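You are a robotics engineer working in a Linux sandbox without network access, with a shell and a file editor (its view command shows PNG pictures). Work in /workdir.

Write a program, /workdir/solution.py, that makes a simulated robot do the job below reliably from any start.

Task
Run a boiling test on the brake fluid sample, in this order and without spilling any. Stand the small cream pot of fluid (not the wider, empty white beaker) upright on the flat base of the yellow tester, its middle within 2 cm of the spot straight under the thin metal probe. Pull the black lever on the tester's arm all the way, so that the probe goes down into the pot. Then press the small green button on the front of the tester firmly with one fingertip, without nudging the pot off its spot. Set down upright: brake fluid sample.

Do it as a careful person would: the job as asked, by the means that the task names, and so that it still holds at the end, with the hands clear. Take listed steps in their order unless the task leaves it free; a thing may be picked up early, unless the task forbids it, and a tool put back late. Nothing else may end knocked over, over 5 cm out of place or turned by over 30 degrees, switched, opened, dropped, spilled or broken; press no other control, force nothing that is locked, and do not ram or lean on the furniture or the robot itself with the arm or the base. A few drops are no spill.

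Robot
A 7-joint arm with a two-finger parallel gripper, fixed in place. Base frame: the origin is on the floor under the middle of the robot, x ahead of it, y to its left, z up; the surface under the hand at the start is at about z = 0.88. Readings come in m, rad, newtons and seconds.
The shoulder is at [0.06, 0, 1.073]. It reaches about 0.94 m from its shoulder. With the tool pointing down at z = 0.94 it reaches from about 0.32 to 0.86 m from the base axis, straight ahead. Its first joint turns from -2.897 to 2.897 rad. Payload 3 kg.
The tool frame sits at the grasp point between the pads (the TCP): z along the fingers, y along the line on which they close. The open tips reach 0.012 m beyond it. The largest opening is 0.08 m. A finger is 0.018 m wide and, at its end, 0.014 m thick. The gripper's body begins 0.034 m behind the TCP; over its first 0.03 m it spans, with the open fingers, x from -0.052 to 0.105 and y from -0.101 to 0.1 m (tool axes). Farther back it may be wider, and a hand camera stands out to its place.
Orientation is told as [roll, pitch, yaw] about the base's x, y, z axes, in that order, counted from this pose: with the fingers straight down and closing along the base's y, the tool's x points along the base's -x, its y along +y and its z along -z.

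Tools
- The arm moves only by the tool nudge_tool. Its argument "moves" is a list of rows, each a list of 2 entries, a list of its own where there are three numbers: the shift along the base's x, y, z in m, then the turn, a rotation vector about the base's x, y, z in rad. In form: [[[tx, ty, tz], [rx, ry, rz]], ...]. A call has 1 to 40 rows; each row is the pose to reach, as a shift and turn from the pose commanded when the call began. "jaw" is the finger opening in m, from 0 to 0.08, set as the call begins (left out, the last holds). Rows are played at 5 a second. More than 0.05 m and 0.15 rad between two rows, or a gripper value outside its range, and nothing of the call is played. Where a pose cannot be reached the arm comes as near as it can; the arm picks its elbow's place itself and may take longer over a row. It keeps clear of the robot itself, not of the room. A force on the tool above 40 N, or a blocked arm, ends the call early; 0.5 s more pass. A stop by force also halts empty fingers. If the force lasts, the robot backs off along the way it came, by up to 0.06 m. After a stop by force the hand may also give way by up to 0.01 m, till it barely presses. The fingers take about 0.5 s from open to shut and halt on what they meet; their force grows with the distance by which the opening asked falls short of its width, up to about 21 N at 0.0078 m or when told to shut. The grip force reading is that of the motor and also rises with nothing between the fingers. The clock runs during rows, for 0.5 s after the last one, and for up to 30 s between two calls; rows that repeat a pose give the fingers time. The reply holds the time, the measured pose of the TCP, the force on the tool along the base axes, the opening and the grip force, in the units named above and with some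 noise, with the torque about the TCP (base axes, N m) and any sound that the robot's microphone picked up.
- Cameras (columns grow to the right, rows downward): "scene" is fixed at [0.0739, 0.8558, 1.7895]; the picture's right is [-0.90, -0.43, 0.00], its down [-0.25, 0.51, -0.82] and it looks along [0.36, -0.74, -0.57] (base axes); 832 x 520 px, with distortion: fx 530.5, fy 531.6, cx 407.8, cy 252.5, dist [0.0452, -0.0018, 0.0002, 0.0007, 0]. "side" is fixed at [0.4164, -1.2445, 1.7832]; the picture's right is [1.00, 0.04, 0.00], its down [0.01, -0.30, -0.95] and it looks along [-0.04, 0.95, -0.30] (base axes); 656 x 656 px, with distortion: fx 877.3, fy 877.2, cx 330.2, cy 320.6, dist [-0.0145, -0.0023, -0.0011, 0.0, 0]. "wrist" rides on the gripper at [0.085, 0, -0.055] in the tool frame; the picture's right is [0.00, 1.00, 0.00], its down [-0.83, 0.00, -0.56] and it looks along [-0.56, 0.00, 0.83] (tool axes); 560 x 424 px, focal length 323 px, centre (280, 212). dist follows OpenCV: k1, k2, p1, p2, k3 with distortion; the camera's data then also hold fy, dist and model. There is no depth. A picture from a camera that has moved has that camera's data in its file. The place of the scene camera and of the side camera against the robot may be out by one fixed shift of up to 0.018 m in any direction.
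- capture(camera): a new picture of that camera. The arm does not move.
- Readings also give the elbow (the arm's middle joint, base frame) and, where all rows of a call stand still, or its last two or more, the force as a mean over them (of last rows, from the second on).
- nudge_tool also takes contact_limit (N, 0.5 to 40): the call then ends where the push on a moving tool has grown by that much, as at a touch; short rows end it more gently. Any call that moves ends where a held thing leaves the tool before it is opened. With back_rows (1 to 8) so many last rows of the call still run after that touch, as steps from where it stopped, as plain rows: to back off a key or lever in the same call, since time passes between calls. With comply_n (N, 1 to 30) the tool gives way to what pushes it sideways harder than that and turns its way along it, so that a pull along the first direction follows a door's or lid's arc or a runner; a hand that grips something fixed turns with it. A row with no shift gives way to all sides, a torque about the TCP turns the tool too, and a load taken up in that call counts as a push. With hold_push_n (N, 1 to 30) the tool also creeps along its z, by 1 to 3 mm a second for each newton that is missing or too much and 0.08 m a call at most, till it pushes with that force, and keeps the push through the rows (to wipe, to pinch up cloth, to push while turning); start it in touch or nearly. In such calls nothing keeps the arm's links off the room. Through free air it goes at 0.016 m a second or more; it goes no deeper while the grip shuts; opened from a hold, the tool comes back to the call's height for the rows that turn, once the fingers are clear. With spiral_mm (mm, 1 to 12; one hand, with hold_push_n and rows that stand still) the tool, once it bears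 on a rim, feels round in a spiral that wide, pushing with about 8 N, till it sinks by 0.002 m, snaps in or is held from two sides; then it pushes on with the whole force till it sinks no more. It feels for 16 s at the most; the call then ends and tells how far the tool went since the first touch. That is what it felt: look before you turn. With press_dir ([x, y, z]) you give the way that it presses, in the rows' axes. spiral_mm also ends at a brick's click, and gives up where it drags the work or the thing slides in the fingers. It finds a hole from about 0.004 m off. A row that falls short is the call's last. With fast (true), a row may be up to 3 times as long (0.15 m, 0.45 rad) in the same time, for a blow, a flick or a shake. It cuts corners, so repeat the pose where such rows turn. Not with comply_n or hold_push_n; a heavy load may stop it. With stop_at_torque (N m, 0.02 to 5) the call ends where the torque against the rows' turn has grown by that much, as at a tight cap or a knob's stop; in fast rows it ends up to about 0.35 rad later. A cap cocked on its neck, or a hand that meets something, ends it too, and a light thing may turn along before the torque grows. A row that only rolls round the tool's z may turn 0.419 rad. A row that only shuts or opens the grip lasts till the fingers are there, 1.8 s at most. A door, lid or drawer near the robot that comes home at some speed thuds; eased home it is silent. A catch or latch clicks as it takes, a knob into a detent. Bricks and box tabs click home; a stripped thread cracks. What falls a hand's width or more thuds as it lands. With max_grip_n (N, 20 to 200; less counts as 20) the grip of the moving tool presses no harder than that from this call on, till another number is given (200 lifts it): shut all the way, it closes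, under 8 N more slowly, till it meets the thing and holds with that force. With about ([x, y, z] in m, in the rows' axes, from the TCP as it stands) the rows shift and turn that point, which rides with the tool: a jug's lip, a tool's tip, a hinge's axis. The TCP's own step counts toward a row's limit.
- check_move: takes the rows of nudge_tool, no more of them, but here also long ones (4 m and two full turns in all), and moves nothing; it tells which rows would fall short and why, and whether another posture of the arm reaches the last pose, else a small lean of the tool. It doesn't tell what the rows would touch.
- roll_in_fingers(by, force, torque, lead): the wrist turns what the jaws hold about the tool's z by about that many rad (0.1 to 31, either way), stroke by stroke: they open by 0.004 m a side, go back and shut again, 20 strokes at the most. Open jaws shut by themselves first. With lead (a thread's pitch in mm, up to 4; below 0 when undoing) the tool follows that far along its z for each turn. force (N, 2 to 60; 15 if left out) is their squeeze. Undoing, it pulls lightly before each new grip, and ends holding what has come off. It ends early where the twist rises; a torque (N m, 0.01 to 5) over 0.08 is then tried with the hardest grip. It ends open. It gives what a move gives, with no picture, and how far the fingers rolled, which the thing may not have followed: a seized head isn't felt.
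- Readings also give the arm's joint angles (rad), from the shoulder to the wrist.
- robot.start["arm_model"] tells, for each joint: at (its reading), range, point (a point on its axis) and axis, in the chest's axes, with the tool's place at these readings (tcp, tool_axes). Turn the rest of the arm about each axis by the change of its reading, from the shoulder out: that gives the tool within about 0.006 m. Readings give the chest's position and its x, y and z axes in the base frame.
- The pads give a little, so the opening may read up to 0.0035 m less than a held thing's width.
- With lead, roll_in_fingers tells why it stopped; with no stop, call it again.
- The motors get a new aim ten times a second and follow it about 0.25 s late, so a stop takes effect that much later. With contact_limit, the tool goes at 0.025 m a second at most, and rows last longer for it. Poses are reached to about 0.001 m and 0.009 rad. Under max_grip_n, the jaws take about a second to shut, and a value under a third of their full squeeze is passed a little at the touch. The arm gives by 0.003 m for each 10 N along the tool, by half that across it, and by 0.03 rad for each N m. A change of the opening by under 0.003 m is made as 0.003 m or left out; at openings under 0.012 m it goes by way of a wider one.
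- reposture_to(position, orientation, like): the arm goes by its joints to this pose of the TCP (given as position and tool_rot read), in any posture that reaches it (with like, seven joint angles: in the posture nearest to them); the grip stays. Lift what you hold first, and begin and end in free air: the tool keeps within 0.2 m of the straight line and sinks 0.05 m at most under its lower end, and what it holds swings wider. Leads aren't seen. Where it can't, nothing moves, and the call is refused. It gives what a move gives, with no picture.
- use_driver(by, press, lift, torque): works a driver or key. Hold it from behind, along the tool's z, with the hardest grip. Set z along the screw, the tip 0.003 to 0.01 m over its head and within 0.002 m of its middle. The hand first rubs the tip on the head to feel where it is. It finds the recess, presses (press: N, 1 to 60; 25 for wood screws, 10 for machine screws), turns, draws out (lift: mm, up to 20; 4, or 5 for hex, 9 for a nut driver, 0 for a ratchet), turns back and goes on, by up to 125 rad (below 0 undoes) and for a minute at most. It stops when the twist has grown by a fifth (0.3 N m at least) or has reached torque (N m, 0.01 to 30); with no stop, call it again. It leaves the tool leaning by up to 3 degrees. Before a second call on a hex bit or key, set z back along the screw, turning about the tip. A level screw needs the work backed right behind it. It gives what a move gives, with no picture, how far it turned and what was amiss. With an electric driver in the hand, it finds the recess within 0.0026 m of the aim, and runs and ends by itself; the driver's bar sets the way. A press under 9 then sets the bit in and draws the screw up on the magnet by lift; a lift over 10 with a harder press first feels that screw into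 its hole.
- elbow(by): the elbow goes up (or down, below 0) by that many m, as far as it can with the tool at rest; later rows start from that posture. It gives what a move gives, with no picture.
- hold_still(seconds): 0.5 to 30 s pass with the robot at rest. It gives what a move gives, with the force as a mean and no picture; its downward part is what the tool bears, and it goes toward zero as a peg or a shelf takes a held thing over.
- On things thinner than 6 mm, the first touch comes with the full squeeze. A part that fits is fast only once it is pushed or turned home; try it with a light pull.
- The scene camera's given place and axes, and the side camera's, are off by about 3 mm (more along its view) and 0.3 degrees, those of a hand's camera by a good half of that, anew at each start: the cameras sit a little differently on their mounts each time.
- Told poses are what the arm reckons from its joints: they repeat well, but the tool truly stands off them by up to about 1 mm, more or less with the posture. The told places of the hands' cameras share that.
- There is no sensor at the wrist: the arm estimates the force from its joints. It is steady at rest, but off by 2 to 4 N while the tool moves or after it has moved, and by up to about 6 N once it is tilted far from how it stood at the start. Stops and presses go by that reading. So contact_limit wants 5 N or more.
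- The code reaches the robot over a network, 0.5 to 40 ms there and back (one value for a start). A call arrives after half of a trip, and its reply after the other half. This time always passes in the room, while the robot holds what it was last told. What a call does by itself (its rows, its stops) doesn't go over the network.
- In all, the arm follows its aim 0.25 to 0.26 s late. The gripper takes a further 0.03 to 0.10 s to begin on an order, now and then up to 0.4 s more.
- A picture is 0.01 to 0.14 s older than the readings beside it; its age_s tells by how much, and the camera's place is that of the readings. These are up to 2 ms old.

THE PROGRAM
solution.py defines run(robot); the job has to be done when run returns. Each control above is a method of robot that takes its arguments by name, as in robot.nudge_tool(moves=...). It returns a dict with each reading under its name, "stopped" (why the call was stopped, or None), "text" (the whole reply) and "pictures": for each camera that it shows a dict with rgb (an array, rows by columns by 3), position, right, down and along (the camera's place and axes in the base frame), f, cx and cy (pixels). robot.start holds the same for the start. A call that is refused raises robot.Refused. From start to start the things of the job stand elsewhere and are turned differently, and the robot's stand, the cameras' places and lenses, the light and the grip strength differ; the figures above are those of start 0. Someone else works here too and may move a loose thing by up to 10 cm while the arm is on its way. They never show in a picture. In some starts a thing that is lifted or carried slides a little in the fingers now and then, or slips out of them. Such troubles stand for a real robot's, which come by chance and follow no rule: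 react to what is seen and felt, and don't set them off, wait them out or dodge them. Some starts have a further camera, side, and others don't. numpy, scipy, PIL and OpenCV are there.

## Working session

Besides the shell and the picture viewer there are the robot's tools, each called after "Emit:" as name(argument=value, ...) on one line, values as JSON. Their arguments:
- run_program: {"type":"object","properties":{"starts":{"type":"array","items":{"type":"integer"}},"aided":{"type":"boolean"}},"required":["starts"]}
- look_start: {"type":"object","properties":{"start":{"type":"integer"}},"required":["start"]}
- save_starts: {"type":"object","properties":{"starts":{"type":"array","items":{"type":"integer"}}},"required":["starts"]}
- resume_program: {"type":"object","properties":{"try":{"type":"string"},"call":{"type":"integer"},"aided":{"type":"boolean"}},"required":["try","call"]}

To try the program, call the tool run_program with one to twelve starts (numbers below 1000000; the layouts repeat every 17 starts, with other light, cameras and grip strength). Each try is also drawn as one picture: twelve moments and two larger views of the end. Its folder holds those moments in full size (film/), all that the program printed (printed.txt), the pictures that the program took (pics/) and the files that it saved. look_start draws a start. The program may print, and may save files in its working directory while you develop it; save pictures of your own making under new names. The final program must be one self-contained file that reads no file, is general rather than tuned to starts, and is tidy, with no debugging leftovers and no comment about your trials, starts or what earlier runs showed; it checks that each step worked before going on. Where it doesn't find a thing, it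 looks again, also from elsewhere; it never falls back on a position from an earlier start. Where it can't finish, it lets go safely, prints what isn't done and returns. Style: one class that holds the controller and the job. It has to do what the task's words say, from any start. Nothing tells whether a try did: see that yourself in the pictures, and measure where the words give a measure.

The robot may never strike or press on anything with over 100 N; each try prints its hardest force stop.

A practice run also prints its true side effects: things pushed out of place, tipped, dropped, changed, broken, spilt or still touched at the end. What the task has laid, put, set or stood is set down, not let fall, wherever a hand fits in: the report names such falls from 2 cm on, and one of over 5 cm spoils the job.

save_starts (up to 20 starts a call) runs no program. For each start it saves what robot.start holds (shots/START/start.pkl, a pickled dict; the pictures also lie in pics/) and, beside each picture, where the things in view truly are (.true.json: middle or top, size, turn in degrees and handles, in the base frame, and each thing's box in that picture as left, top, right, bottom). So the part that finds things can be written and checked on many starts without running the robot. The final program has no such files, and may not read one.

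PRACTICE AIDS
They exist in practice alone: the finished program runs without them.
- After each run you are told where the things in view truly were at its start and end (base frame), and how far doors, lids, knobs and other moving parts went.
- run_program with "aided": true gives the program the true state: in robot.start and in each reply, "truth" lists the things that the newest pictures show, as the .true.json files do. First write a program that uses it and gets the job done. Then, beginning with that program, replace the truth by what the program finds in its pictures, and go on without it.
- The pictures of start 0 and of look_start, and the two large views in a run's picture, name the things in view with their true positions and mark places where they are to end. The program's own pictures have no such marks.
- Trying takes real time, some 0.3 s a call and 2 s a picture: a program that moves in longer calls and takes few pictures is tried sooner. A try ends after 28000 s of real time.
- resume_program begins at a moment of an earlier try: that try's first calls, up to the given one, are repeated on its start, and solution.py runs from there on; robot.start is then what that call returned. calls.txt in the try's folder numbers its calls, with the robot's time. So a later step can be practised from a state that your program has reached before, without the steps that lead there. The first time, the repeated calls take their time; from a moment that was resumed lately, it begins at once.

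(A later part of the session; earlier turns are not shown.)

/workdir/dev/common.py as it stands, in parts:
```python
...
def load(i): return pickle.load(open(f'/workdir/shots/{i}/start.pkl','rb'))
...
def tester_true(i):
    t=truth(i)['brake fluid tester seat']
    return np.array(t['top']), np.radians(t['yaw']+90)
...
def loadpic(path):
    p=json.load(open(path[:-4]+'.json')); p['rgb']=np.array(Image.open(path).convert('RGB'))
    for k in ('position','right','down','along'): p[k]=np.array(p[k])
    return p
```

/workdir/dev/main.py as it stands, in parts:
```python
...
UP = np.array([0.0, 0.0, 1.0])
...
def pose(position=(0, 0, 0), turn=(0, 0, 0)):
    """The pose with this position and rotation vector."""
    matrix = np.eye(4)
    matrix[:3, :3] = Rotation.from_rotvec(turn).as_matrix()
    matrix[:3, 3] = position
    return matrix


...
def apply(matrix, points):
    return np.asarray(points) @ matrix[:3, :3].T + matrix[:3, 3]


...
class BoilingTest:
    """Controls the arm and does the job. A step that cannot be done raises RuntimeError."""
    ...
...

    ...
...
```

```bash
            self.move([self.lever_pose(self.lever, LEVER_GRIP, hold)] * 3, jaw=OPEN)
            self.travel([self.lever_pose(self.lever, LEVER_CLEAR, hold)], step=0.015)
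            self.lever = self.seen_lever_angle(self.look())
            if self.lever > LEVER_TRAVEL - np.radians(4):
                return
        raise RuntimeError("the lever does not go all the way down")

    def swing_lever(self, hold):
        """Follow the lever's arc, the last of it in small steps until the stop is felt."""
        angle = max(self.lever, LEVER_TRAVEL - np.radians(5))
        arc = [self.lever_pose(part, LEVER_GRIP, hold) for part in np.linspace(self.lever, angle, 30)[1:]]
        if not self.move(arc):
            return
        pull = -self.lever_direction(LEVER_TRAVEL - np.pi / 2)
        running = self.push(pull)
        while angle < LEVER_TRAVEL + np.radians(9):
            before = self.hand_lever_angle()
            angle += np.radians(1)
            if not self.move([self.lever_pose(angle, LEVER_GRIP, hold)]):
                return
            stalled = self.hand_lever_angle() - before < np.radians(0.4)
            if self.push(pull) > 33 or (stalled and self.push(pull) > running + 7):
                return

    def press_button(self):
        """Press the button home with one fingertip, harder if it does not click."""
        self.survey()
        if not self.pot_seated():
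            raise RuntimeError("the pot has left its spot")
        ready, home = self.approach(self.button_plans(), jaw=PRESS_JAW)
        for force in (14, 24, 32):
            self.move([home], step=0.001, contact_limit=force)
            clicked = "click" in self.state["text"]
            self.travel([ready], step=0.005)
            if clicked:
                break
        self.travel([pose((-0.02, 0, 0.1)) @ ready], step=0.02)

    def await_result(self):
        """Wait, with the hand clear, for the tester's DONE lamp, and check the pot once more."""
        picture = self.view_from((-0.26, 0.0, 0.2), 20)
        for _ in range(12):
            if self.lamp_lit(picture):
                break
            self.state = self.robot.hold_still(seconds=6)
            picture = self.look()
        else:
            raise RuntimeError("the tester's DONE lamp stays dark")
        self.pot = self.pot_near(picture, SEAT)
        if self.pot is None:
            self.survey()
        if not self.pot_seated():
            raise RuntimeError("the pot has left its spot")

    def let_go(self):
        """Set down what is held on whatever is under it, open the hand and draw it back."""
        if self.jaw > 0:
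            return
        if self.held_rim is not None and self.state["gripper_width"] > POT_RADIUS:
            self.lower(self.measured()[2, 3] - GRIP_HEIGHT + 0.005, step=0.002)
        self.held_rim = None
        self.grip(OPEN)
        self.move([pose(0.02 * UP) @ self.commanded() @ pose(-0.06 * UP)], step=0.005, contact_limit=8)

    # ---- Plans: each is (what the step needs to know, the path that the hand is to take)

    def carry_plans(self):
        """Ways to carry the pot, the roomiest first.

        Only a low hand fits under the probe. Where that has no room at the pot, a steep hand
        takes the pot to a free spot on the tester's base, to be gripped anew there.
        """
        on_bench = self.pot[2] < SEAT[2] / 2
        away = self.pot - np.clip(self.pot, *BASE)
        distance = np.linalg.norm(away)
        lift = 0.08 * UP + (0.015 * away / distance if 0 < distance < 0.06 else 0) if on_bench else 0.04 * UP
        picks = []
        for dip, heading in itertools.product((LOW_DIP, *np.radians([50, 65, 80])), np.radians(np.arange(-75, 76, 7.5))):
            grasp = self.grasp_pose(self.pot, heading, dip)
            hover = pose(lift) @ grasp
            room = min(self.hand_room([hover, grasp], jaw, skip=("pot", "bench" if on_bench else "base"))
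                       for jaw in (OPEN, 2 * POT_RADIUS))
            if room > 0.002:
                merit = min(room, 0.018) - 0.004 * abs(heading) - (0.009 + 0.001 * dip if dip > LOW_DIP else 0)
                picks.append((merit, dip, grasp, hover))
        plans = []
        for _, dip, grasp, hover in sorted(picks, key=lambda pick: -pick[0]):
            spots = REGRASP_SPOTS if dip > LOW_DIP else [SEAT]
            for heading, spot in itertools.product(np.radians([0, -25, 25]), spots):
                place = self.grasp_pose(spot, heading, dip)
                plans.append(((grasp, hover, place), [hover, grasp, *self.carry_path(hover, place), place]))
        return plans

    @staticmethod
    def grasp_pose(foot, heading, dip):
        return hand_pose(foot + GRIP_HEIGHT * UP, heading, dip) @ pose(-PAD_AHEAD * UP)

    @staticmethod
    def carry_path(hover, place):
        """Up to above the tester's base, across to just short of the place, and in."""
        short = pose(0.04 * np.cross(place[:3, 1], UP) + 0.025 * UP) @ place
        lifted = hover.copy()
        lifted[2, 3] = short[2, 3]
        return [lifted, short, pose(0.012 * UP) @ place]

    def lever_plans(self):
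        plans = []
        for roll, lean in itertools.product((np.pi / 2, -np.pi / 2), np.radians([0, 20, -20, 35, -35])):
            hold = pose(turn=(lean, 0, 0)) @ pose(turn=roll * UP)
            arc = [self.lever_pose(angle, LEVER_GRIP, hold) for angle in np.linspace(self.lever, LEVER_TRAVEL + 0.1, 9)]
            path = [self.lever_pose(self.lever, LEVER_CLEAR, hold), *arc, self.lever_pose(LEVER_TRAVEL, LEVER_CLEAR, hold)]
            if self.hand_room(path, OPEN, skip=("lever",)) > 0.006:
                plans.append((abs(lean), hold, path))
        return [plan[1:] for plan in sorted(plans, key=lambda plan: plan[0])]

    @staticmethod
    def lever_direction(angle):
        return np.array([-np.cos(LEVER_RISE - angle), 0, np.sin(LEVER_RISE - angle)])

    def lever_pose(self, angle, distance, hold):
        """The hand on the line of the lever, pointing at the pivot, then turned by `hold`."""
        return hand_pose(PIVOT + distance * self.lever_direction(angle), 0, LEVER_RISE - angle) @ hold

    def hand_lever_angle(self):
        back, _, rise = self.measured()[:3, 3] - PIVOT
        return LEVER_RISE - np.arctan2(rise, -back)

    def button_plans(self):
        """Ways to put the leading edge of one fingertip on the button, the other finger beside it."""
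        plans = []
        for dip, heading, side in itertools.product(np.radians([20, 35, 50]), np.radians([0, -15, 15]), (-1, 1)):
            tip = (0.007, side * (PRESS_JAW + FINGER_THICKNESS) / 2, FINGER_REACH)
            touch = hand_pose(BUTTON, heading, dip) @ pose(-np.array(tip))
            ready, home = (pose((depth, 0, 0)) @ touch for depth in (-0.012, 0.025))
            if heading * side <= 0 and self.hand_room([ready, touch], PRESS_JAW, skip=("button",)) > 0.008:
                plans.append(((ready, home), [ready, home, ready, pose((-0.02, 0, 0.1)) @ ready]))
        return plans

    # ---- Seeing

    def look(self):
        return self.robot.capture(camera="wrist")["pictures"]["wrist"]

    def view_from(self, position, dip_degrees):
        """Take a picture with the hand at this place, facing the tester as squarely as the arm allows."""
        headings = np.radians([0, 15, -15, 30, -30, 45, -45])
        self.approach([(None, [hand_pose(position, heading, np.radians(dip_degrees))]) for heading in headings])
        return self.look()

    @staticmethod
    def project(picture, points):
        """Pixels of base-frame points in a wrist picture."""
        seen = (points - picture["position"]) @ np.transpose([picture["right"], picture["down"], picture["along"]])
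        return picture["f"] * seen[..., :2] / np.maximum(seen[..., 2:], 0.01) + [picture["cx"], picture["cy"]]

    def colours(self, picture, points):
        """The colours that a wrist picture shows at these points; NaN outside of it."""
        pixels = self.project(picture, apply(self.frame, points)).astype(np.float32).reshape(1, -1, 2)
        image = cv2.GaussianBlur(np.asarray(picture["rgb"], np.float32), (0, 0), 0.6)
        parts = [cv2.remap(image, pixels[:, first:first + 30000], None, cv2.INTER_LINEAR, borderValue=(np.nan,) * 3)
                 for first in range(0, pixels.shape[1], 30000)]
        return np.hstack(parts).reshape(np.shape(points))

    @staticmethod
    def yellow_mask(picture):
        """The tester's paint, at a quarter of the picture's size."""
        return (yellowness(cv2.blur(np.asarray(picture["rgb"], np.float32), (3, 3))[::4, ::4]) > 0.6).astype(np.uint8)

    def yellow_spot(self, picture):
        """Roughly where the largest yellow thing in a picture is (base frame), or None."""
        count, _, stats, middles = cv2.connectedComponentsWithStats(self.yellow_mask(picture))
        areas = stats[1:, cv2.CC_STAT_AREA]
        if count < 2 or areas.max() < 100:
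            return None
        right, down = (4 * middles[1 + areas.argmax()] - [picture["cx"], picture["cy"]]) / picture["f"]
        ray = np.dot([right, down, 1], [picture["right"], picture["down"], picture["along"]])
        return picture["position"] + ray * (BENCH_Z + 0.12 - picture["position"][2]) / ray[2] if ray[2] < 0 else None

    def recognise_tester(self, picture):
        """Match the tester's shape to the yellow in a picture; its green button confirms the match."""
        spot, mask = self.yellow_spot(picture), self.yellow_mask(picture)
        if spot is None:
            return False
        corners = np.array([list(itertools.product(*box.T)) for box in (BASE, COLUMN, BEAM)])

        def frame(guess):
            return pose((*guess[:2], BENCH_Z), guess[2] * UP) @ pose((-BASE[:, 0].mean(), 0, 0))

        def overlap(guess):
            shape = np.zeros_like(mask)
            for pixels in self.project(picture, apply(frame(guess), corners)):
                cv2.fillConvexPoly(shape, cv2.convexHull(pixels.round().astype(np.int32)), 1, shift=2)
            return np.count_nonzero(shape & mask) / np.count_nonzero(shape | mask)

        matches = [climb(lambda guesses: list(map(overlap, guesses)), (*spot[:2], turn), (0.04, 0.04, 0.2))
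                   for turn in np.arange(12) * np.pi / 6]
        for score, guess in sorted(matches, key=lambda match: -match[0]):
            self.frame = frame(guess)
            if score > 0.5 and self.fit_tester([picture]) and self.button_seen(picture):
                return True
        self.frame = np.eye(4)
        return False

    @staticmethod
    def tester_outline(eye):
        """Points on the outlines of the tester's rounded boxes as seen from `eye`, and their normals."""
        points, normals = [], []
        for box, rounding in ((BASE, 0.008), (COLUMN, 0.004), (BEAM, 0.004)):
            core = box + [[rounding], [-rounding]]
            for along, first, second in itertools.product(range(3), (0, 1), (0, 1)):
                across = [(along + 1) % 3, (along + 2) % 3]
                ends = core.copy()
                ends[:, across] = core[[first, second], across]
                normal = np.cross(np.eye(3)[along], eye - ends[0])
                outward = np.sign(normal[across]) * [2 * first - 1, 2 * second - 1]
                if outward[0] == outward[1]:
                    normal *= outward[0] / np.linalg.norm(normal)
                    points.append(grid(*ends, 0.008)[1:-1] + rounding * normal)
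                    normals.append(np.tile(normal, (len(points[-1]), 1)))
        return np.vstack(points), np.vstack(normals)

    def fit_tester(self, pictures):
        """Refine the tester's frame on the edges of its paint; tells whether they agree with it."""
        for reach in (0.03, 0.015, 0.006, 0.006):
            offsets = np.linspace(-reach, reach, 41)
            slopes, misses = [], []
            for picture in pictures:
                points, normals = self.tester_outline(apply(np.linalg.inv(self.frame), picture["position"]))
                rgb = self.colours(picture, points[:, None] + offsets[:, None] * normals[:, None])
                edge = (yellowness(rgb[:, 0]) > 0.55) & (yellowness(rgb[:, -1]) < 0.4)
                fall = np.maximum(-np.diff(rgb[edge, :, 1] - rgb[edge, :, 2]), 1e-3) ** 4
                misses.append(fall @ (offsets[1:] + offsets[:-1]) / 2 / fall.sum(1))
                slopes.append(np.column_stack([normals[:, :2], np.cross(points, normals)[:, 2]])[edge])
            slopes, misses = np.vstack(slopes), np.concatenate(misses)
            if len(misses) < 40:
                return False
            fit = least_squares(lambda change: slopes @ change - misses, np.zeros(3), loss="cauchy", f_scale=reach / 3)
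            self.frame = self.frame @ pose((*fit.x[:2], 0), fit.x[2] * UP)
        return np.mean(np.abs(fit.fun) < 0.004) > 0.7

    def button_seen(self, picture):
        red, green, blue = self.colours(picture, grid(BUTTON - (0, 0.012, 0.012), BUTTON + (0, 0.012, 0.012), 0.003)).T
        return np.mean(green > 1.2 * np.maximum(red, blue)) > 0.25

    def lamp_lit(self, picture):
        """Whether the DONE lamp is about as bright as the paint round it, or brighter."""
        lamp = self.colours(picture, grid(LAMP - (0, 0.004, 0.004), LAMP + (0, 0.004, 0.004), 0.002))
        paint = self.colours(picture, grid((BASE[0, 0], -0.06, 0.05), (BASE[0, 0], -0.04, 0.07), 0.005))
        return np.percentile(lamp[:, 1], 25) > 0.8 * np.median(paint[:, 1])

    def seen_lever_angle(self, picture):
        """The angle at which the black handle stands out best from what is on either side of it."""
        def contrast(angle):
            line = PIVOT + np.linspace(0.08, 0.13, 12)[:, None] * self.lever_direction(angle)
            across = HANDLE_RADIUS * np.array([-1.35, -1.15, -0.85, -0.6, 0.6, 0.85, 1.15, 1.35])
            red = self.colours(picture, line[:, None] + across[:, None] * self.lever_direction(angle + np.pi / 2))[..., 0]
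            return np.nansum(np.log(red + 10) @ [1, 1, -1, -1, -1, -1, 1, 1])

        return max(np.radians(np.arange(-3, 80, 0.5)), key=contrast)

    def find_rim(self, picture, middles, radius, free_height=False):
        """The middle of a level, bright ring of this radius near any of these points, or None."""
        angles = np.arange(32) * np.pi / 16
        circle = np.column_stack([np.cos(angles), np.sin(angles), np.zeros_like(angles)])
        pixel = np.linalg.norm(apply(self.frame, middles.mean(0)) - picture["position"]) / picture["f"]
        beside = 0.001 + 1.5 * pixel

        def score(points, ring=circle):
            inner, rim, outer = (self.colours(picture, points[:, None] + (radius + shift) * ring)
                                 for shift in (-beside, 0, beside))
            ridge = sum(np.tanh((rim - side).max(-1) / 30) for side in (inner, outer)) / 2
            return np.nansum(ridge, 1) / np.maximum(np.isfinite(ridge).sum(1), 0.6 * len(ring))

        likely = middles[np.argsort(score(middles, circle[::2]))[-8:]]
        steps = (0.001, 0.001, 0.002 if free_height else 0)
        best, middle = max((climb(score, start, steps, halvings=3) for start in likely), key=lambda peak: peak[0])
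        return middle if best > RIM_SEEN else None

    def pot_near(self, picture, foot):
        """The foot of the pot if it stands within a few centimetres of this point, else None."""
        rim, around = foot + POT_HEIGHT * UP, np.array([0.025, 0.025, 0])
        rim = self.find_rim(picture, grid(rim - around, rim + around, 0.001), POT_RADIUS)
        return None if rim is None else rim - POT_HEIGHT * UP

    def track_held_pot(self):
        """See where the pot sits in the fingers; tells whether they still hold it."""
        if self.state["gripper_width"] < POT_RADIUS:
            return False
        tool = self.measured()
        rim = apply(tool, self.held_rim)
        rim = self.find_rim(self.look(), grid(rim - (0.012, 0.012, 0.022), rim + (0.012, 0.012, 0.006), 0.0015),
                            POT_RADIUS, free_height=True)
        if rim is not None:
            self.held_rim = apply(np.linalg.inv(tool), rim)
        return True

    def survey(self):
        """Find the pot, on the bench or on the tester, and the beaker, from as many sides as it takes."""
        bench = grid((-0.36, -0.3, 0), (0.1, 0.55, 0), 0.0025)
        bench = bench[box_distance(bench, BASE) > 0.015]
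        anywhere = np.vstack([bench, grid((-0.12, -0.13, SEAT[2]), (0.14, 0.13, SEAT[2]), 0.002)])
        self.pot = self.beaker = None
        for position in ((-0.3, 0.0, 0.42), (-0.26, 0.15, 0.33), (-0.26, -0.12, 0.33), (-0.22, 0.0, 0.25)):
            try:
                picture = self.view_from(position, 42)
            except RuntimeError:
                continue
            if self.pot is None:
                rim = self.find_rim(picture, anywhere + POT_HEIGHT * UP, POT_RADIUS)
                self.pot = None if rim is None else rim - POT_HEIGHT * UP
            if self.beaker is None:
                rim = self.find_rim(picture, bench + BEAKER_HEIGHT * UP, BEAKER_RADIUS)
                self.beaker = None if rim is None else rim - BEAKER_HEIGHT * UP
            if self.pot is not None and self.beaker is not None:
                return
        if self.pot is None:
            raise RuntimeError("no upright pot is to be seen")

    # ---- Room and reach

    def distance(self, points, skip=()):
        """How far each point is from the nearest thing that is not named in `skip`."""
        cylinders = {
            "pot": (self.pot, UP, POT_RADIUS + 0.002, POT_HEIGHT),
            "beaker": (self.beaker, UP, BEAKER_RADIUS + 0.005, BEAKER_HEIGHT),
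            "lever": (PIVOT, self.lever_direction(self.lever), HANDLE_RADIUS, LEVER_LENGTH),
        }
        distances = [box_distance(points, box) for name, box in FIXTURES.items() if name not in skip]
        distances += [cylinder_distance(points, *shape) for name, shape in cylinders.items()
                      if name not in skip and shape[0] is not None]
        return np.min(distances, axis=0)

    def hand_room(self, path, jaw, skip=()):
        """The hand's least distance from the things round it along a path."""
        finger = np.vstack([grid((-0.009, 0, -0.008), (0.009, FINGER_THICKNESS, FINGER_REACH), 0.007),
                            grid((-0.011, 0.004, -0.034), (0.011, 0.027, -0.015), 0.01)]) + (0, jaw / 2, 0)
        surface = np.vstack([self.hand_points, finger, finger * (1, -1, 1)])
        spheres = np.vstack([np.pad(surface, ((0, 0), (0, 1))), HAND_SPHERES])
        points = np.array([apply(stage, spheres[:, :3]) for stage in subdivide(path, 0.015)])
        return np.min(self.distance(points, skip) - spheres[:, 3])

    def arm_room(self, joints):
        """The least distance of the elbow, the forearm and its shell from the things round them."""
        _, points, axes = self.forward(joints)
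        forearm = np.linspace(points[3], points[5], 6)
        shell = points[5] + 0.075 * axes[5] - np.outer([0, 0.07, 0.14], axes[4])
        radii = [0.1, 0.11, 0.1, 0.08, 0.06, 0.055, 0.055, 0.05, 0.05]
        return np.min(self.distance(apply(np.linalg.inv(self.frame), np.vstack([forearm, shell]))) - radii)

    def forward(self, joints):
        """The tool's pose and each joint's point and axis at these angles, in the base frame."""
        moved, points, axes = np.eye(4), [], []
        turns = Rotation.from_rotvec(self.model_axes * (joints - self.model_joints)[:, None]).as_matrix()
        for point, axis, turn in zip(self.model_points, self.model_axes, turns):
            points.append(apply(moved, point))
            axes.append(moved[:3, :3] @ axis)
            moved[:3, :3] = moved[:3, :3] @ turn
            moved[:3, 3] = points[-1] - moved[:3, :3] @ point
        return moved @ self.model_tool, np.array(points), np.array(axes)

    def solve(self, target, joints, rounds=8):
        """Joint angles near these that reach a pose, or None."""
        for _ in range(rounds):
            tool, points, axes = self.forward(joints)
            error = np.concatenate(difference(tool, self.frame @ target))
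            if np.abs(error).max() < 5e-4:
                return joints
            jacobian = np.hstack([np.cross(axes, tool[:3, 3] - points), axes]).T
            change = jacobian.T @ np.linalg.solve(jacobian @ jacobian.T + 1e-4 * np.eye(6), error)
            joints = np.clip(joints + change * min(1, 0.4 / np.abs(change).max()), self.low, self.high)
        return None

    def margin(self, joints):
        return min(np.min(joints - self.low), np.min(self.high - joints))

    def ease(self, joints, path):
        """The joints' least distance from their ends as the arm follows a path; 0 where it cannot."""
        least = np.inf
        for target in subdivide(path, 0.04):
            reached = self.solve(target, joints)
            if reached is None or np.abs(reached - joints).max() > 0.6 or self.arm_room(reached) < 0.005:
                return 0.0
            if self.margin(reached) <= self.margin(joints):
                least = min(least, self.margin(reached))
            joints = reached
        return least

    def postures(self, target):
        """Postures with the elbow up that reach a pose."""
        x, y, _ = apply(self.frame, target[:3, 3])
        seeds = itertools.product((0, 0.5, -0.5), ((-1.2, -1.5), (1.2, 1.2), (0, -np.pi)))
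        found = [self.solve(target, np.array([np.arctan2(y, x) + swivel, -0.2, -swivel, 2.0, twist, 1.0, roll]), 60)
                 for swivel, (twist, roll) in seeds]
        return [joints for joints in found if joints is not None and self.margin(joints) > JOINT_MARGIN]

    @staticmethod
    def withdrawn(stage, front, height):
        """This pose, brought out to at least so far in front of the probe and so high."""
        stage = stage.copy()
        stage[0, 3], stage[2, 3] = min(stage[0, 3], -front), max(stage[2, 3], height)
        return stage

    def free_way(self, start, end, jaw):
        """A path between two poses with room for the hand, or None."""
        ends = [self.withdrawn(stage, -np.inf, 0.16) for stage in (start, end)]
        snug = [min(self.hand_room([stage, stage], jaw), 0.03) - 0.002 for stage in (start, *ends, end)]
        if self.hand_room([ends[1], end], jaw) < min(snug[3], 0.005):
            return None
        for front, height in ((None, None), (0.2, 0.2), (0.28, 0.3)):
            detour = [] if front is None else [self.withdrawn(stage, front, height) for stage in ends]
            way = [ends[0], *detour, ends[1]]
            if self.hand_room(way, jaw) > max(min(snug[1:3]), 0.002):
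                return [start, *way, end]
        return None

    def approach(self, plans, jaw=OPEN):
        """Go to the beginning of the first plan that the arm can follow, in another posture if need be."""
        joints, start = np.array(self.state["joint angles"]), self.commanded()
        for details, path in plans:
            way = self.free_way(start, path[0], max(jaw, self.jaw))
            if way and self.ease(joints, way + path[1:]) > JOINT_MARGIN and self.in_reach(way[1:] + path[1:]):
                self.travel(way[1:], jaw=jaw)
                return details
        for details, path in plans:
            gate = self.withdrawn(path[0], 0.3, 0.4)
            way = self.free_way(gate, path[0], max(jaw, self.jaw))
            rated = [(self.ease(posture, way + path[1:]), posture) for posture in self.postures(gate)] if way else []
            for ease, posture in sorted(rated, key=lambda item: -min(item[0], 0.5)):
                if ease > JOINT_MARGIN and self.reposture(gate, posture) and self.in_reach(way[1:] + path[1:]):
                    self.travel(way[1:], jaw=jaw)
                    return details
        raise RuntimeError("the arm finds no clear way")

    # ---- Moving

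    def measured(self):
        tool = pose(self.state["position"], Rotation.from_euler("xyz", self.state["tool_rot"]).as_rotvec())
        return np.linalg.inv(self.frame) @ tool @ pose(turn=(0, np.pi, 0))

    def commanded(self):
        return np.linalg.inv(self.frame) @ self.aim

    def push(self, direction):
        """How hard the hand pushes in a direction."""
        return -np.dot(self.state["contact_force"], self.frame[:3, :3] @ direction)

    def rows(self, poses):
        return [[part.tolist() for part in difference(self.aim, self.frame @ stage)] for stage in poses]

    def in_reach(self, path):
        return "fall short" not in self.robot.check_move(moves=self.rows(path))["text"]

    def move(self, path, step=0.03, turn_step=0.12, jaw=None, **options):
        """Move through these poses; tells whether the hand got to the last without being stopped."""
        if jaw is not None:
            options["jaw"] = self.jaw = jaw
        poses = subdivide([self.commanded(), *path], step, turn_step)
        for first in range(0, len(poses), 40):
            part = poses[first:first + 40]
            self.state = self.robot.nudge_tool(moves=self.rows(part), **options)
            if self.state["stopped"] or "commanded pose" in self.state["text"]:
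                self.aim = self.frame @ self.measured()
                return False
            self.aim = self.frame @ part[-1]
        return True

    def travel(self, path, **options):
        """Move through what should be free air."""
        if not self.move(path, **options):
            raise RuntimeError(f"the arm was held up on its way ({self.state['stopped']})")

    def lower(self, depth, step):
        """Go down until a touch, at most by this depth."""
        self.move([pose(-depth * UP) @ self.commanded()], step=step, contact_limit=5)

    def grip(self, opening):
        """Open or shut the fingers with the hand at rest; gives the width that they come to."""
        self.move([self.commanded()] * 4, jaw=opening)
        return self.state["gripper_width"]

    def swing_to(self, bearing):
        """Swing round the robot's axis at the height of the start, to look out along a bearing (base frame)."""
        x, y, height = self.state["position"]
        radius, now = np.hypot(x, y), np.arctan2(y, x)
        self.move([hand_pose((radius * np.cos(angle), radius * np.sin(angle), height), angle, np.radians(78), np.pi)
                   for angle in np.linspace(now, bearing, 2 + int(abs(bearing - now) / 0.3))])

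    def reposture(self, target, posture):
        """From free air, go by the joints to a pose in a given posture; tells whether that was done."""
        start = self.commanded()
        way = self.free_way(start, self.withdrawn(start, 0.3, 0.4), self.jaw)
        if way is None:
            return False
        self.move(way[1:])
        if self.hand_room([self.commanded()] * 2, self.jaw) < 0.08:
            return False
        goal = self.frame @ target
        angles = Rotation.from_matrix((goal @ pose(turn=(0, np.pi, 0)))[:3, :3]).as_euler("xyz")
        try:
            self.state = self.robot.reposture_to(position=goal[:3, 3].tolist(), orientation=angles.tolist(),
                                                 like=posture.tolist())
        except self.robot.Refused:
            return False
        self.aim = self.frame @ self.measured() if self.state["stopped"] else goal
        return not self.state["stopped"]


def run(robot):
    BoilingTest(robot).run()
EOF
cat > dev/harness.py <<'EOF'


# ---------------- development harness (logging only)
import time as _time, json as _json
class _Spy:
    def __init__(s, robot):
        s._r=robot; s.start=robot.start; s.Refused=robot.Refused; s.job=None; s.T=None; s.tr={}
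        s.log=open('log.txt','w'); s.npic=0; s.meta=[]
        s._truth(robot.start)
    def w(s,*a): print(*a,file=s.log,flush=True)
    def _truth(s,r):
        s.now={t['name']:t for t in r.get('truth') or []}; s.tr.update(s.now)
        if s.T is None and 'brake fluid tester seat' in s.tr:
            t=s.tr['brake fluid tester seat']; s.T=pose((*t['top'][:2],0.88),np.radians(t['yaw']+90)*UP)
    def __getattr__(s,name):
        f=getattr(s._r,name)
        def call(**kw):
            import sys
            fr=sys._getframe(1); chain=[]
            while fr and fr.f_code.co_name!='run':
                if fr.f_code.co_name not in('move','wrapped'): chain.append(fr.f_code.co_name)
                fr=fr.f_back
            try: r=f(**kw)
            except s.Refused as e:
                s.w('REFUSED',name,e); raise
            s._truth(r); who='<'.join(chain[:3]); rd=lambda v,n=4: np.round(v,n).tolist()
            if name=='check_move':
                if 'every row' not in r['text']: s.w('  check',r['text'][:200])
            elif name=='capture': s.npic+=1; s.w('  capture',s.npic,who); s.meta.append(dict(who=who,frame=s.job.frame.tolist(),truth=s.now)); _json.dump(s.meta,open('meta.json','w'))
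            else:
                Ti=np.linalg.inv(s.T if s.T is not None else s.job.frame)
                extra=[l for l in r['text'].split('chest axes')[-1].split('\n')[1:]]
                p=s.now.get('brake fluid sample pot'); l=s.now.get('brake fluid tester probe lever')
                s.w(r['clock'],name[:5],who,len(kw.get('moves',[])),{k:v for k,v in kw.items() if k in('jaw','contact_limit')},'p',rd(apply(Ti,r['position'])),'F',r['contact_force'],'w',r['gripper_width'],'q',rd(r['joint angles'],2),
                    *(['pot',rd(apply(Ti,p['centre']),3),p['tilt']] if p else []),*(['lev',l['now']] if l and l['now'] else []),*extra)
            return r
        return call
def run(robot):
    spy=_Spy(robot); job=BoilingTest(spy); spy.job=job
    np.set_printoptions(precision=4,suppress=True,linewidth=200)
    g=globals(); oc=g['climb']; peaks=[]
    def cl(*a,**k):
        r=oc(*a,**k); peaks.append(r[0]); return r
    g['climb']=cl; counts={}
    def wrap(n):
        f=getattr(job,n)
        def wrapped(*a,**k):
            peaks.clear(); counts[n]=counts.get(n,0)+1; r=f(*a,**k)
            if n=='fit_tester':
                e=np.linalg.inv(spy.T)@job.frame if spy.T is not None else job.frame
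                spy.w('  fit',r,e[:2,3],round(np.degrees(np.arctan2(e[1,0],e[0,0])),2))
            elif n=='seen_lever_angle': spy.w('  lever seen',None if r is None else np.degrees(r),'hand',np.degrees(job.lever))
            elif n=='find_rim': spy.w('  rim',a[2],r,round(float(max(peaks)),2) if peaks else None)
            else: spy.w('  ',n,r)
            return r
        setattr(job,n,wrapped)
    for n in ('fit_tester','find_rim','seen_lever_angle','lamp_lit','pick_pot','carry_pot','survey','reposture'): wrap(n)
    job.run()
    print({k:v for k,v in counts.items() if k in('pick_pot','carry_pot','survey','reposture')})
EOF
cat dev/main.py dev/harness.py > solution.py
python3 - <<'EOF'
import sys; sys.path.insert(0,'/workdir/dev')
from common import *
import glob
fs=sorted(glob.glob('/workdir/runs/005_start0/pics/*wrist.png'))
out=[]
for f in ('/workdir/runs/004_start0/pics/005_wrist.png',fs[-4],fs[-1]):
    p=loadpic(f); v,z=np.meshgrid(np.arange(0.14,-0.14,-0.0005),np.arange(0.1,0,-0.0005))
    px=project(p,np.stack([0*v+0.58-0.123,0.35+v,0.88+z],-1).reshape(-1,3)).reshape(*v.shape,2).astype(np.float32)
    out.append(cv2.remap(p['rgb'],px,None,1))
Image.fromarray(np.vstack(out)).save('/tmp/m.png')
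EOF
```

```text
(no output)
```

View /tmp/m.png

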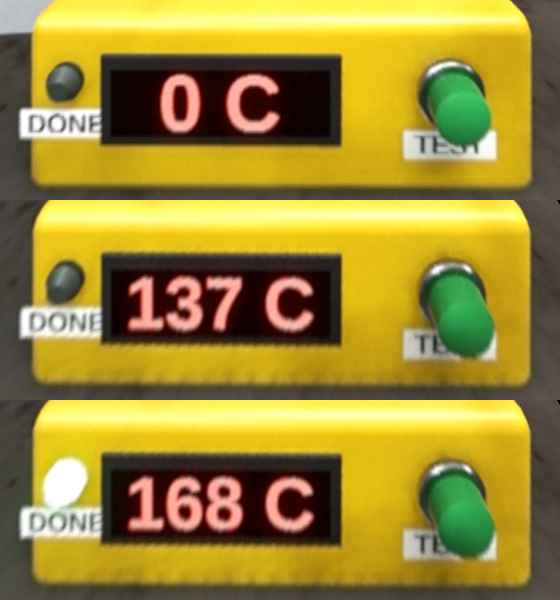

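Emit:
run_program(starts=[1], aided=true)

```text
start 1: the program ran to its end; ended at 169 s after 96 calls; force stops 0; side effects: none; picture: runs/008_start1/film.png
truly, at the start (base frame, m): brake fluid sample pot middle [0.666, -0.452, 0.908], turned -58.0 degrees; brake fluid tester seat top [0.45, -0.63, 0.97], turned 180.0 degrees; brake fluid tester probe lever middle [0.398, -0.641, 1.288], turned to 0.0 degrees (shut 0.0, open 75.0); brake fluid tester start button middle [0.365, -0.5, 0.935], slid to -0.0 (shut 0.0, open 0.004)
truly, at the end (base frame, m): brake fluid sample pot middle [0.45, -0.64, 0.997], turned -80.0 degrees; brake fluid tester seat top [0.45, -0.63, 0.97], turned 180.0 degrees; brake fluid tester probe lever middle [0.398, -0.607, 1.217], turned to 74.5 degrees (shut 0.0, open 75.0); brake fluid tester start button middle [0.365, -0.5, 0.935], slid to -0.0 (shut 0.0, open 0.004); brake fluid tester probe middle [0.45, -0.63, 1.076], slid to 0.1212 (shut 0.0, open 0.122); sample beaker middle [0.83, -0.42, 0.91], turned -90.0 degrees
truly, parts that move: brake fluid tester probe lever turns from 0 (shut) to 75 (open) degrees: 0 at the start, 0 to 74.5 on the way, 74.5 at the end; brake fluid tester start button slides from 0 (shut) to 4 (open) mm: -0 at the start, -0 to 3.4 on the way, -0 at the end; brake fluid tester probe slides from 0 (shut) to 122 (open) mm: 0 at the start, 0 to 121.2 on the way, 121.2 at the end
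Done: the pot stands under the lowered probe and the test has run.
{'survey': 6, 'pick_pot': 5, 'carry_pot': 1}
```

```bash
cd /workdir && grep -v capture runs/008_start1/log.txt | sed -E 's/ q \[[^]]*\]//; s/nudge //' | cut -c1-190 | sed -n '1,22p;44,100p'
```

```text
5.3 swing_to<find_tester 23 {} p [-0.3547, -0.2579, 0.6003] F [-0.8, 0.2, 1.0] w 0.08 pot [-0.178, 0.216, 0.028] 0
  fit True [0.008  0.0062] -0.43
11.0 travel<approach<view_from 24 {'jaw': 0.08} p [-0.2919, 0.0089, 0.4198] F [-1.8, 0.1, 1.0] w 0.08 pot [-0.178, 0.216, 0.028] 0
13.4 travel<approach<view_from 9 {'jaw': 0.08} p [-0.1723, 0.0077, 0.25] F [-0.5, 1.6, -1.0] w 0.08 pot [-0.178, 0.216, 0.028] 0
  fit True [ 0.0086 -0.0022] 0.1
15.8 travel<approach<view_from 9 {'jaw': 0.08} p [-0.2918, -0.0029, 0.4202] F [-1.3, 1.5, 0.5] w 0.08 pot [-0.178, 0.216, 0.028] 0
  rim 0.0245 [-0.187   0.2167  0.055 ] 0.97
  rim 0.0335 [-0.2195  0.3807  0.06  ] 0.82
   survey None
22.0 travel<approach<seat_pot 15 {'jaw': 0.08} p [-0.182, 0.2147, 0.1226] F [-0.1, 2.2, -0.1] w 0.08 pot [-0.178, 0.216, 0.028] 0
  rim 0.0245 [-0.188   0.2167  0.055 ] 0.9
26.3 pick_pot<seat_pot 18 {'contact_limit': 6} p [-0.1825, 0.2139, 0.0432] F [0.6, 1.5, 0.1] w 0.08 pot [-0.178, 0.216, 0.028] 0
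  rim 0.0245 None 0.48
27.9 grip<pick_pot<seat_pot 4 {'jaw': 0.08} p [-0.1825, 0.2138, 0.0432] F [0.4, 1.7, -0.1] w 0.08 pot [-0.178, 0.216, 0.028] 0
29.6 travel<pick_pot<seat_pot 6 {} p [-0.183, 0.2146, 0.1231] F [-0.9, 2.3, -1.6] w 0.08 pot [-0.178, 0.216, 0.028] 0
   pick_pot False
33.2 travel<approach<view_from 15 {'jaw': 0.08} p [-0.2912, -0.0028, 0.42] F [-0.5, 0.9, 0.2] w 0.08 pot [-0.178, 0.216, 0.028] 0
  rim 0.0245 [-0.1873  0.216   0.055 ] 0.95
  rim 0.0335 [-0.2198  0.3803  0.06  ] 0.8
   survey None
40.2 travel<approach<seat_pot 15 {'jaw': 0.08} p [-0.1818, 0.2141, 0.1239] F [-0.8, 1.3, -0.7] w 0.08 pot [-0.178, 0.216, 0.028] 0
  rim 0.0245 [-0.1873  0.2175  0.055 ] 0.78
  rim 0.0245 [-0.1872  0.2167  0.055 ] 0.86
80.2 pick_pot<seat_pot 18 {'contact_limit': 6} p [-0.1821, 0.2147, 0.0431] F [-0.1, 0.8, -0.5] w 0.08 pot [-0.178, 0.216, 0.028] 0
  rim 0.0245 None 0.48
81.7 grip<pick_pot<seat_pot 4 {'jaw': 0.08} p [-0.1819, 0.2144, 0.0431] F [-0.5, 1.1, -0.4] w 0.08 pot [-0.178, 0.216, 0.028] 0
83.5 travel<pick_pot<seat_pot 6 {} p [-0.1823, 0.2145, 0.1228] F [-1.4, 1.0, -1.3] w 0.08 pot [-0.178, 0.216, 0.028] 0
   pick_pot False
87.2 travel<approach<view_from 15 {'jaw': 0.08} p [-0.2915, -0.002, 0.4204] F [-0.7, 0.5, -0.6] w 0.08 pot [-0.178, 0.216, 0.028] 0
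  rim 0.0245 [-0.187  0.217  0.055] 0.97
  rim 0.0335 [-0.2193  0.381   0.06  ] 0.8
   survey None
95.2 travel<approach<seat_pot 15 {'jaw': 0.08} p [-0.1821, 0.2136, 0.1231] F [-0.4, 0.9, 0.5] w 0.08 pot [-0.178, 0.216, 0.028] 0
  rim 0.0245 [-0.187   0.2162  0.055 ] 0.83
99.6 pick_pot<seat_pot 18 {'contact_limit': 6} p [-0.1817, 0.2129, 0.0426] F [0.4, 0.6, -0.2] w 0.08 pot [-0.178, 0.216, 0.028] 0
  rim 0.0245 [-0.186  0.217  0.055] 0.65
101.3 grip<pick_pot<seat_pot 4 {'jaw': 0.0} p [-0.1816, 0.2128, 0.0425] F [0.1, 0.8, 0.1] w 0.0496 pot [-0.177, 0.214, 0.028] 1
   pick_pot True
103.8 carry_pot<seat_pot 10 {} p [-0.1815, 0.2135, 0.158] F [0.1, 2.1, -2.0] w 0.0496 pot [-0.177, 0.215, 0.143] 1
  rim 0.0245 [-0.1861  0.2151  0.1735] 0.99
109.0 carry_pot<seat_pot 22 {} p [-0.0343, 0.0003, 0.1548] F [0.5, 2.5, -2.0] w 0.0496 pot [-0.03, -0.0, 0.14] 1
  rim 0.0245 [-0.0399  0.0005  0.1704] 0.99
110.7 carry_pot<seat_pot 4 {} p [0.0052, 0.0006, 0.1414] F [-0.8, 1.9, -2.7] w 0.0496 pot [0.01, 0.0, 0.127] 1
  rim 0.0245 [-0.0002  0.0005  0.1565] 0.79
111.8 travel<carry_pot<seat_pot 1 {} p [0.0053, 0.0002, 0.1417] F [-1.1, 1.7, -2.8] w 0.0496 pot [0.01, 0.0, 0.127] 1
   carry_pot True
114.9 lower<set_pot_down<seat_pot 24 {'contact_limit': 5} p [0.0052, 0.0005, 0.1327] F [-1.4, 1.9, -1.2] w 0.0496 pot [0.01, 0.0, 0.118] 1 stopped in row 13: the force on the tool changed by
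116.4 grip<set_pot_down<seat_pot 4 {'jaw': 0.08} p [0.0052, 0.0005, 0.1327] F [-1.2, 1.7, -1.9] w 0.0796 pot [0.01, 0.0, 0.118] 0
118.3 travel<set_pot_down<seat_pot 7 {} p [-0.0632, 0.0004, 0.1785] F [-0.4, 2.1, -1.3] w 0.0796 pot [0.01, 0.0, 0.118] 0
  rim 0.0245 [0.0004 0.0006 0.145 ] 0.95
125.3 travel<approach<pull_lever 28 {'jaw': 0.08} p [-0.0359, -0.0548, 0.5189] F [-1.0, 1.4, -0.4] w 0.0796 pot [0.01, 0.0, 0.118] 0
128.8 pull_lever 15 {'contact_limit': 8} p [-0.0043, -0.0545, 0.4552] F [-0.8, 1.4, 0.8] w 0.0796 pot [0.01, 0.0, 0.118] 0
130.8 grip<pull_lever 4 {'jaw': 0.0} p [-0.0107, -0.0545, 0.4516] F [-10.2, 27.5, -5.5] w 0.0221 pot [0.01, 0.0, 0.118] 0
137.1 swing_lever<pull_lever 29 {} p [-0.0721, -0.0536, 0.3391] F [-1.7, 10.2, 5.2] w 0.0221 pot [0.01, 0.0, 0.118] 0 lev 68.9
137.8 swing_lever<pull_lever 1 {} p [-0.0717, -0.0536, 0.3371] F [-1.6, 10.0, 3.6] w 0.0221 pot [0.01, 0.0, 0.118] 0 lev 70.0
138.5 swing_lever<pull_lever 1 {} p [-0.0713, -0.0536, 0.3346] F [-0.1, 10.2, 2.8] w 0.0219 pot [0.01, 0.0, 0.118] 0 lev 71.1
139.2 swing_lever<pull_lever 1 {} p [-0.0712, -0.0538, 0.3325] F [0.4, 9.9, 2.9] w 0.0219 pot [0.01, 0.0, 0.118] 0 lev 72.2
139.9 swing_lever<pull_lever 1 {} p [-0.0706, -0.0538, 0.3306] F [-0.8, 11.3, 3.8] w 0.0219 pot [0.01, 0.0, 0.118] 0 lev 73.3
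140.6 swing_lever<pull_lever 1 {} p [-0.0701, -0.0535, 0.3283] F [-0.7, 9.2, 4.0] w 0.0219 pot [0.01, 0.0, 0.118] 0 lev 74.4
141.3 swing_lever<pull_lever 1 {} p [-0.07, -0.0535, 0.3282] F [-0.9, 10.9, 8.3] w 0.0221 pot [0.01, 0.0, 0.117] 0 lev 74.5
142.0 swing_lever<pull_lever 1 {} p [-0.0698, -0.0534, 0.3281] F [-1.5, 11.7, 12.2] w 0.0222 pot [0.01, 0.0, 0.117] 0 lev 74.5
143.1 pull_lever 3 {'jaw': 0.08} p [-0.0671, -0.0545, 0.3286] F [-0.9, 1.7, -0.7] w 0.0798 pot [0.01, 0.0, 0.117] 0 lev 74.5
144.6 travel<pull_lever 5 {} p [-0.1377, -0.0548, 0.3153] F [-0.6, 1.8, -1.6] w 0.0798 pot [0.01, 0.0, 0.117] 0 lev 74.5
  lever seen 73.5 hand 73.87008933593249
148.9 travel<approach<view_from 17 {'jaw': 0.08} p [-0.2917, -0.0028, 0.4191] F [-1.2, 1.7, -1.6] w 0.0798 pot [0.01, 0.0, 0.117] 0 lev 74.5
  rim 0.0245 [0.0013 0.0013 0.145 ] 0.82
  rim 0.0335 [-0.2198  0.3815  0.06  ] 0.82
   survey None
154.6 travel<approach<press_button 16 {'jaw': 0.036} p [-0.1532, -0.1126, 0.052] F [0.0, 2.2, 0.5] w 0.0358 pot [0.01, 0.0, 0.117] 0 lev 74.5
157.9 press_button 38 {'contact_limit': 14} p [-0.1469, -0.1124, 0.052] F [-1.9, 6.1, 0.6] w 0.0355 pot [0.01, 0.0, 0.117] 0 lev 74.5 heard: click stopped in row 14: the force on the tool ch
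158.8 travel<press_button 2 {} p [-0.1511, -0.1128, 0.0525] F [-0.5, 2.8, -1.1] w 0.0358 pot [0.01, 0.0, 0.117] 0 lev 74.5
160.5 travel<press_button 6 {} p [-0.172, -0.1126, 0.153] F [-0.6, 1.4, -1.8] w 0.0358 pot [0.01, 0.0, 0.117] 0 lev 74.5
162.5 travel<approach<view_from 7 {'jaw': 0.08} p [-0.2507, -0.0029, 0.1998] F [-1.8, 0.5, -1.5] w 0.08 pot [0.01, 0.0, 0.117] 0 lev 74.5
   lamp_lit False
169.0 hold_ await_result 0 {} p [-0.2505, -0.0032, 0.1999] F [-1.7, 0.5, -1.5] w 0.08 pot [0.01, 0.0, 0.117] 0 lev 74.5
   lamp_lit True
  rim 0.0245 [0.002 0.001 0.145] 0.82
```

```bash
cd /workdir && cat > dev/replay.py <<'EOF'
import sys,glob,json; sys.path.insert(0,'/workdir/dev')
from common import load,loadpic,tester_true,truth
from main import *
from PIL import Image
np.set_printoptions(precision=4,suppress=True,linewidth=170)
class Stub:
    Refused=KeyError
    def __init__(s,i): s.start=load(i)
def openrun(d):
    i=int(d.rstrip('/').split('start')[-1])%17
    job=BoilingTest(Stub(i)); o,y=tester_true(i); T=pose((*o[:2],0.88),y*UP)
    fs=sorted(glob.glob(d+'/pics/*wrist.png'),key=lambda f:int(f.split('/')[-1].split('_')[0]))[1:]
    meta=json.load(open(d+'/meta.json'))
    for m,f in zip(meta,fs): m['file']=f; m['frame']=np.array(m['frame'])
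    return job,T,[m for m in meta if 'file' in m]
def dots(job,pic,pts,col=(0,255,255),im=None):
    im=pic['rgb'].copy() if im is None else im
    for x,y in job.project(pic,apply(job.frame,pts)):
        if abs(x)<1e4 and abs(y)<1e4: cv2.circle(im,(int(round(x)),int(round(y))),1,col,-1)
    return im
def sheet(ims,cols=3,out='/tmp/m.png',scale=1):
    ims=[cv2.resize(i,None,fx=scale,fy=scale,interpolation=cv2.INTER_AREA) for i in ims]
    ims=ims+[ims[0]*0]*(-len(ims)%cols)
    Image.fromarray(np.vstack([np.hstack(ims[k:k+cols]) for k in range(0,len(ims),cols)])).save(out)
EOF
python3 - <<'EOF'
import sys; sys.path.insert(0,'/workdir/dev')
from replay import *
job,T,M=openrun('runs/008_start1'); ims=[]
for k in (0,1,2,4,5,19):
    p=loadpic(M[k]['file']); job.frame=T
    pts,_=job.tester_outline(apply(np.linalg.inv(T),p['position'])); ims.append(dots(job,p,pts)); print(p['age_s'])
sheet(ims)
EOF
```

```text
0.081
0.105
0.108
0.088
0.102
0.104
```

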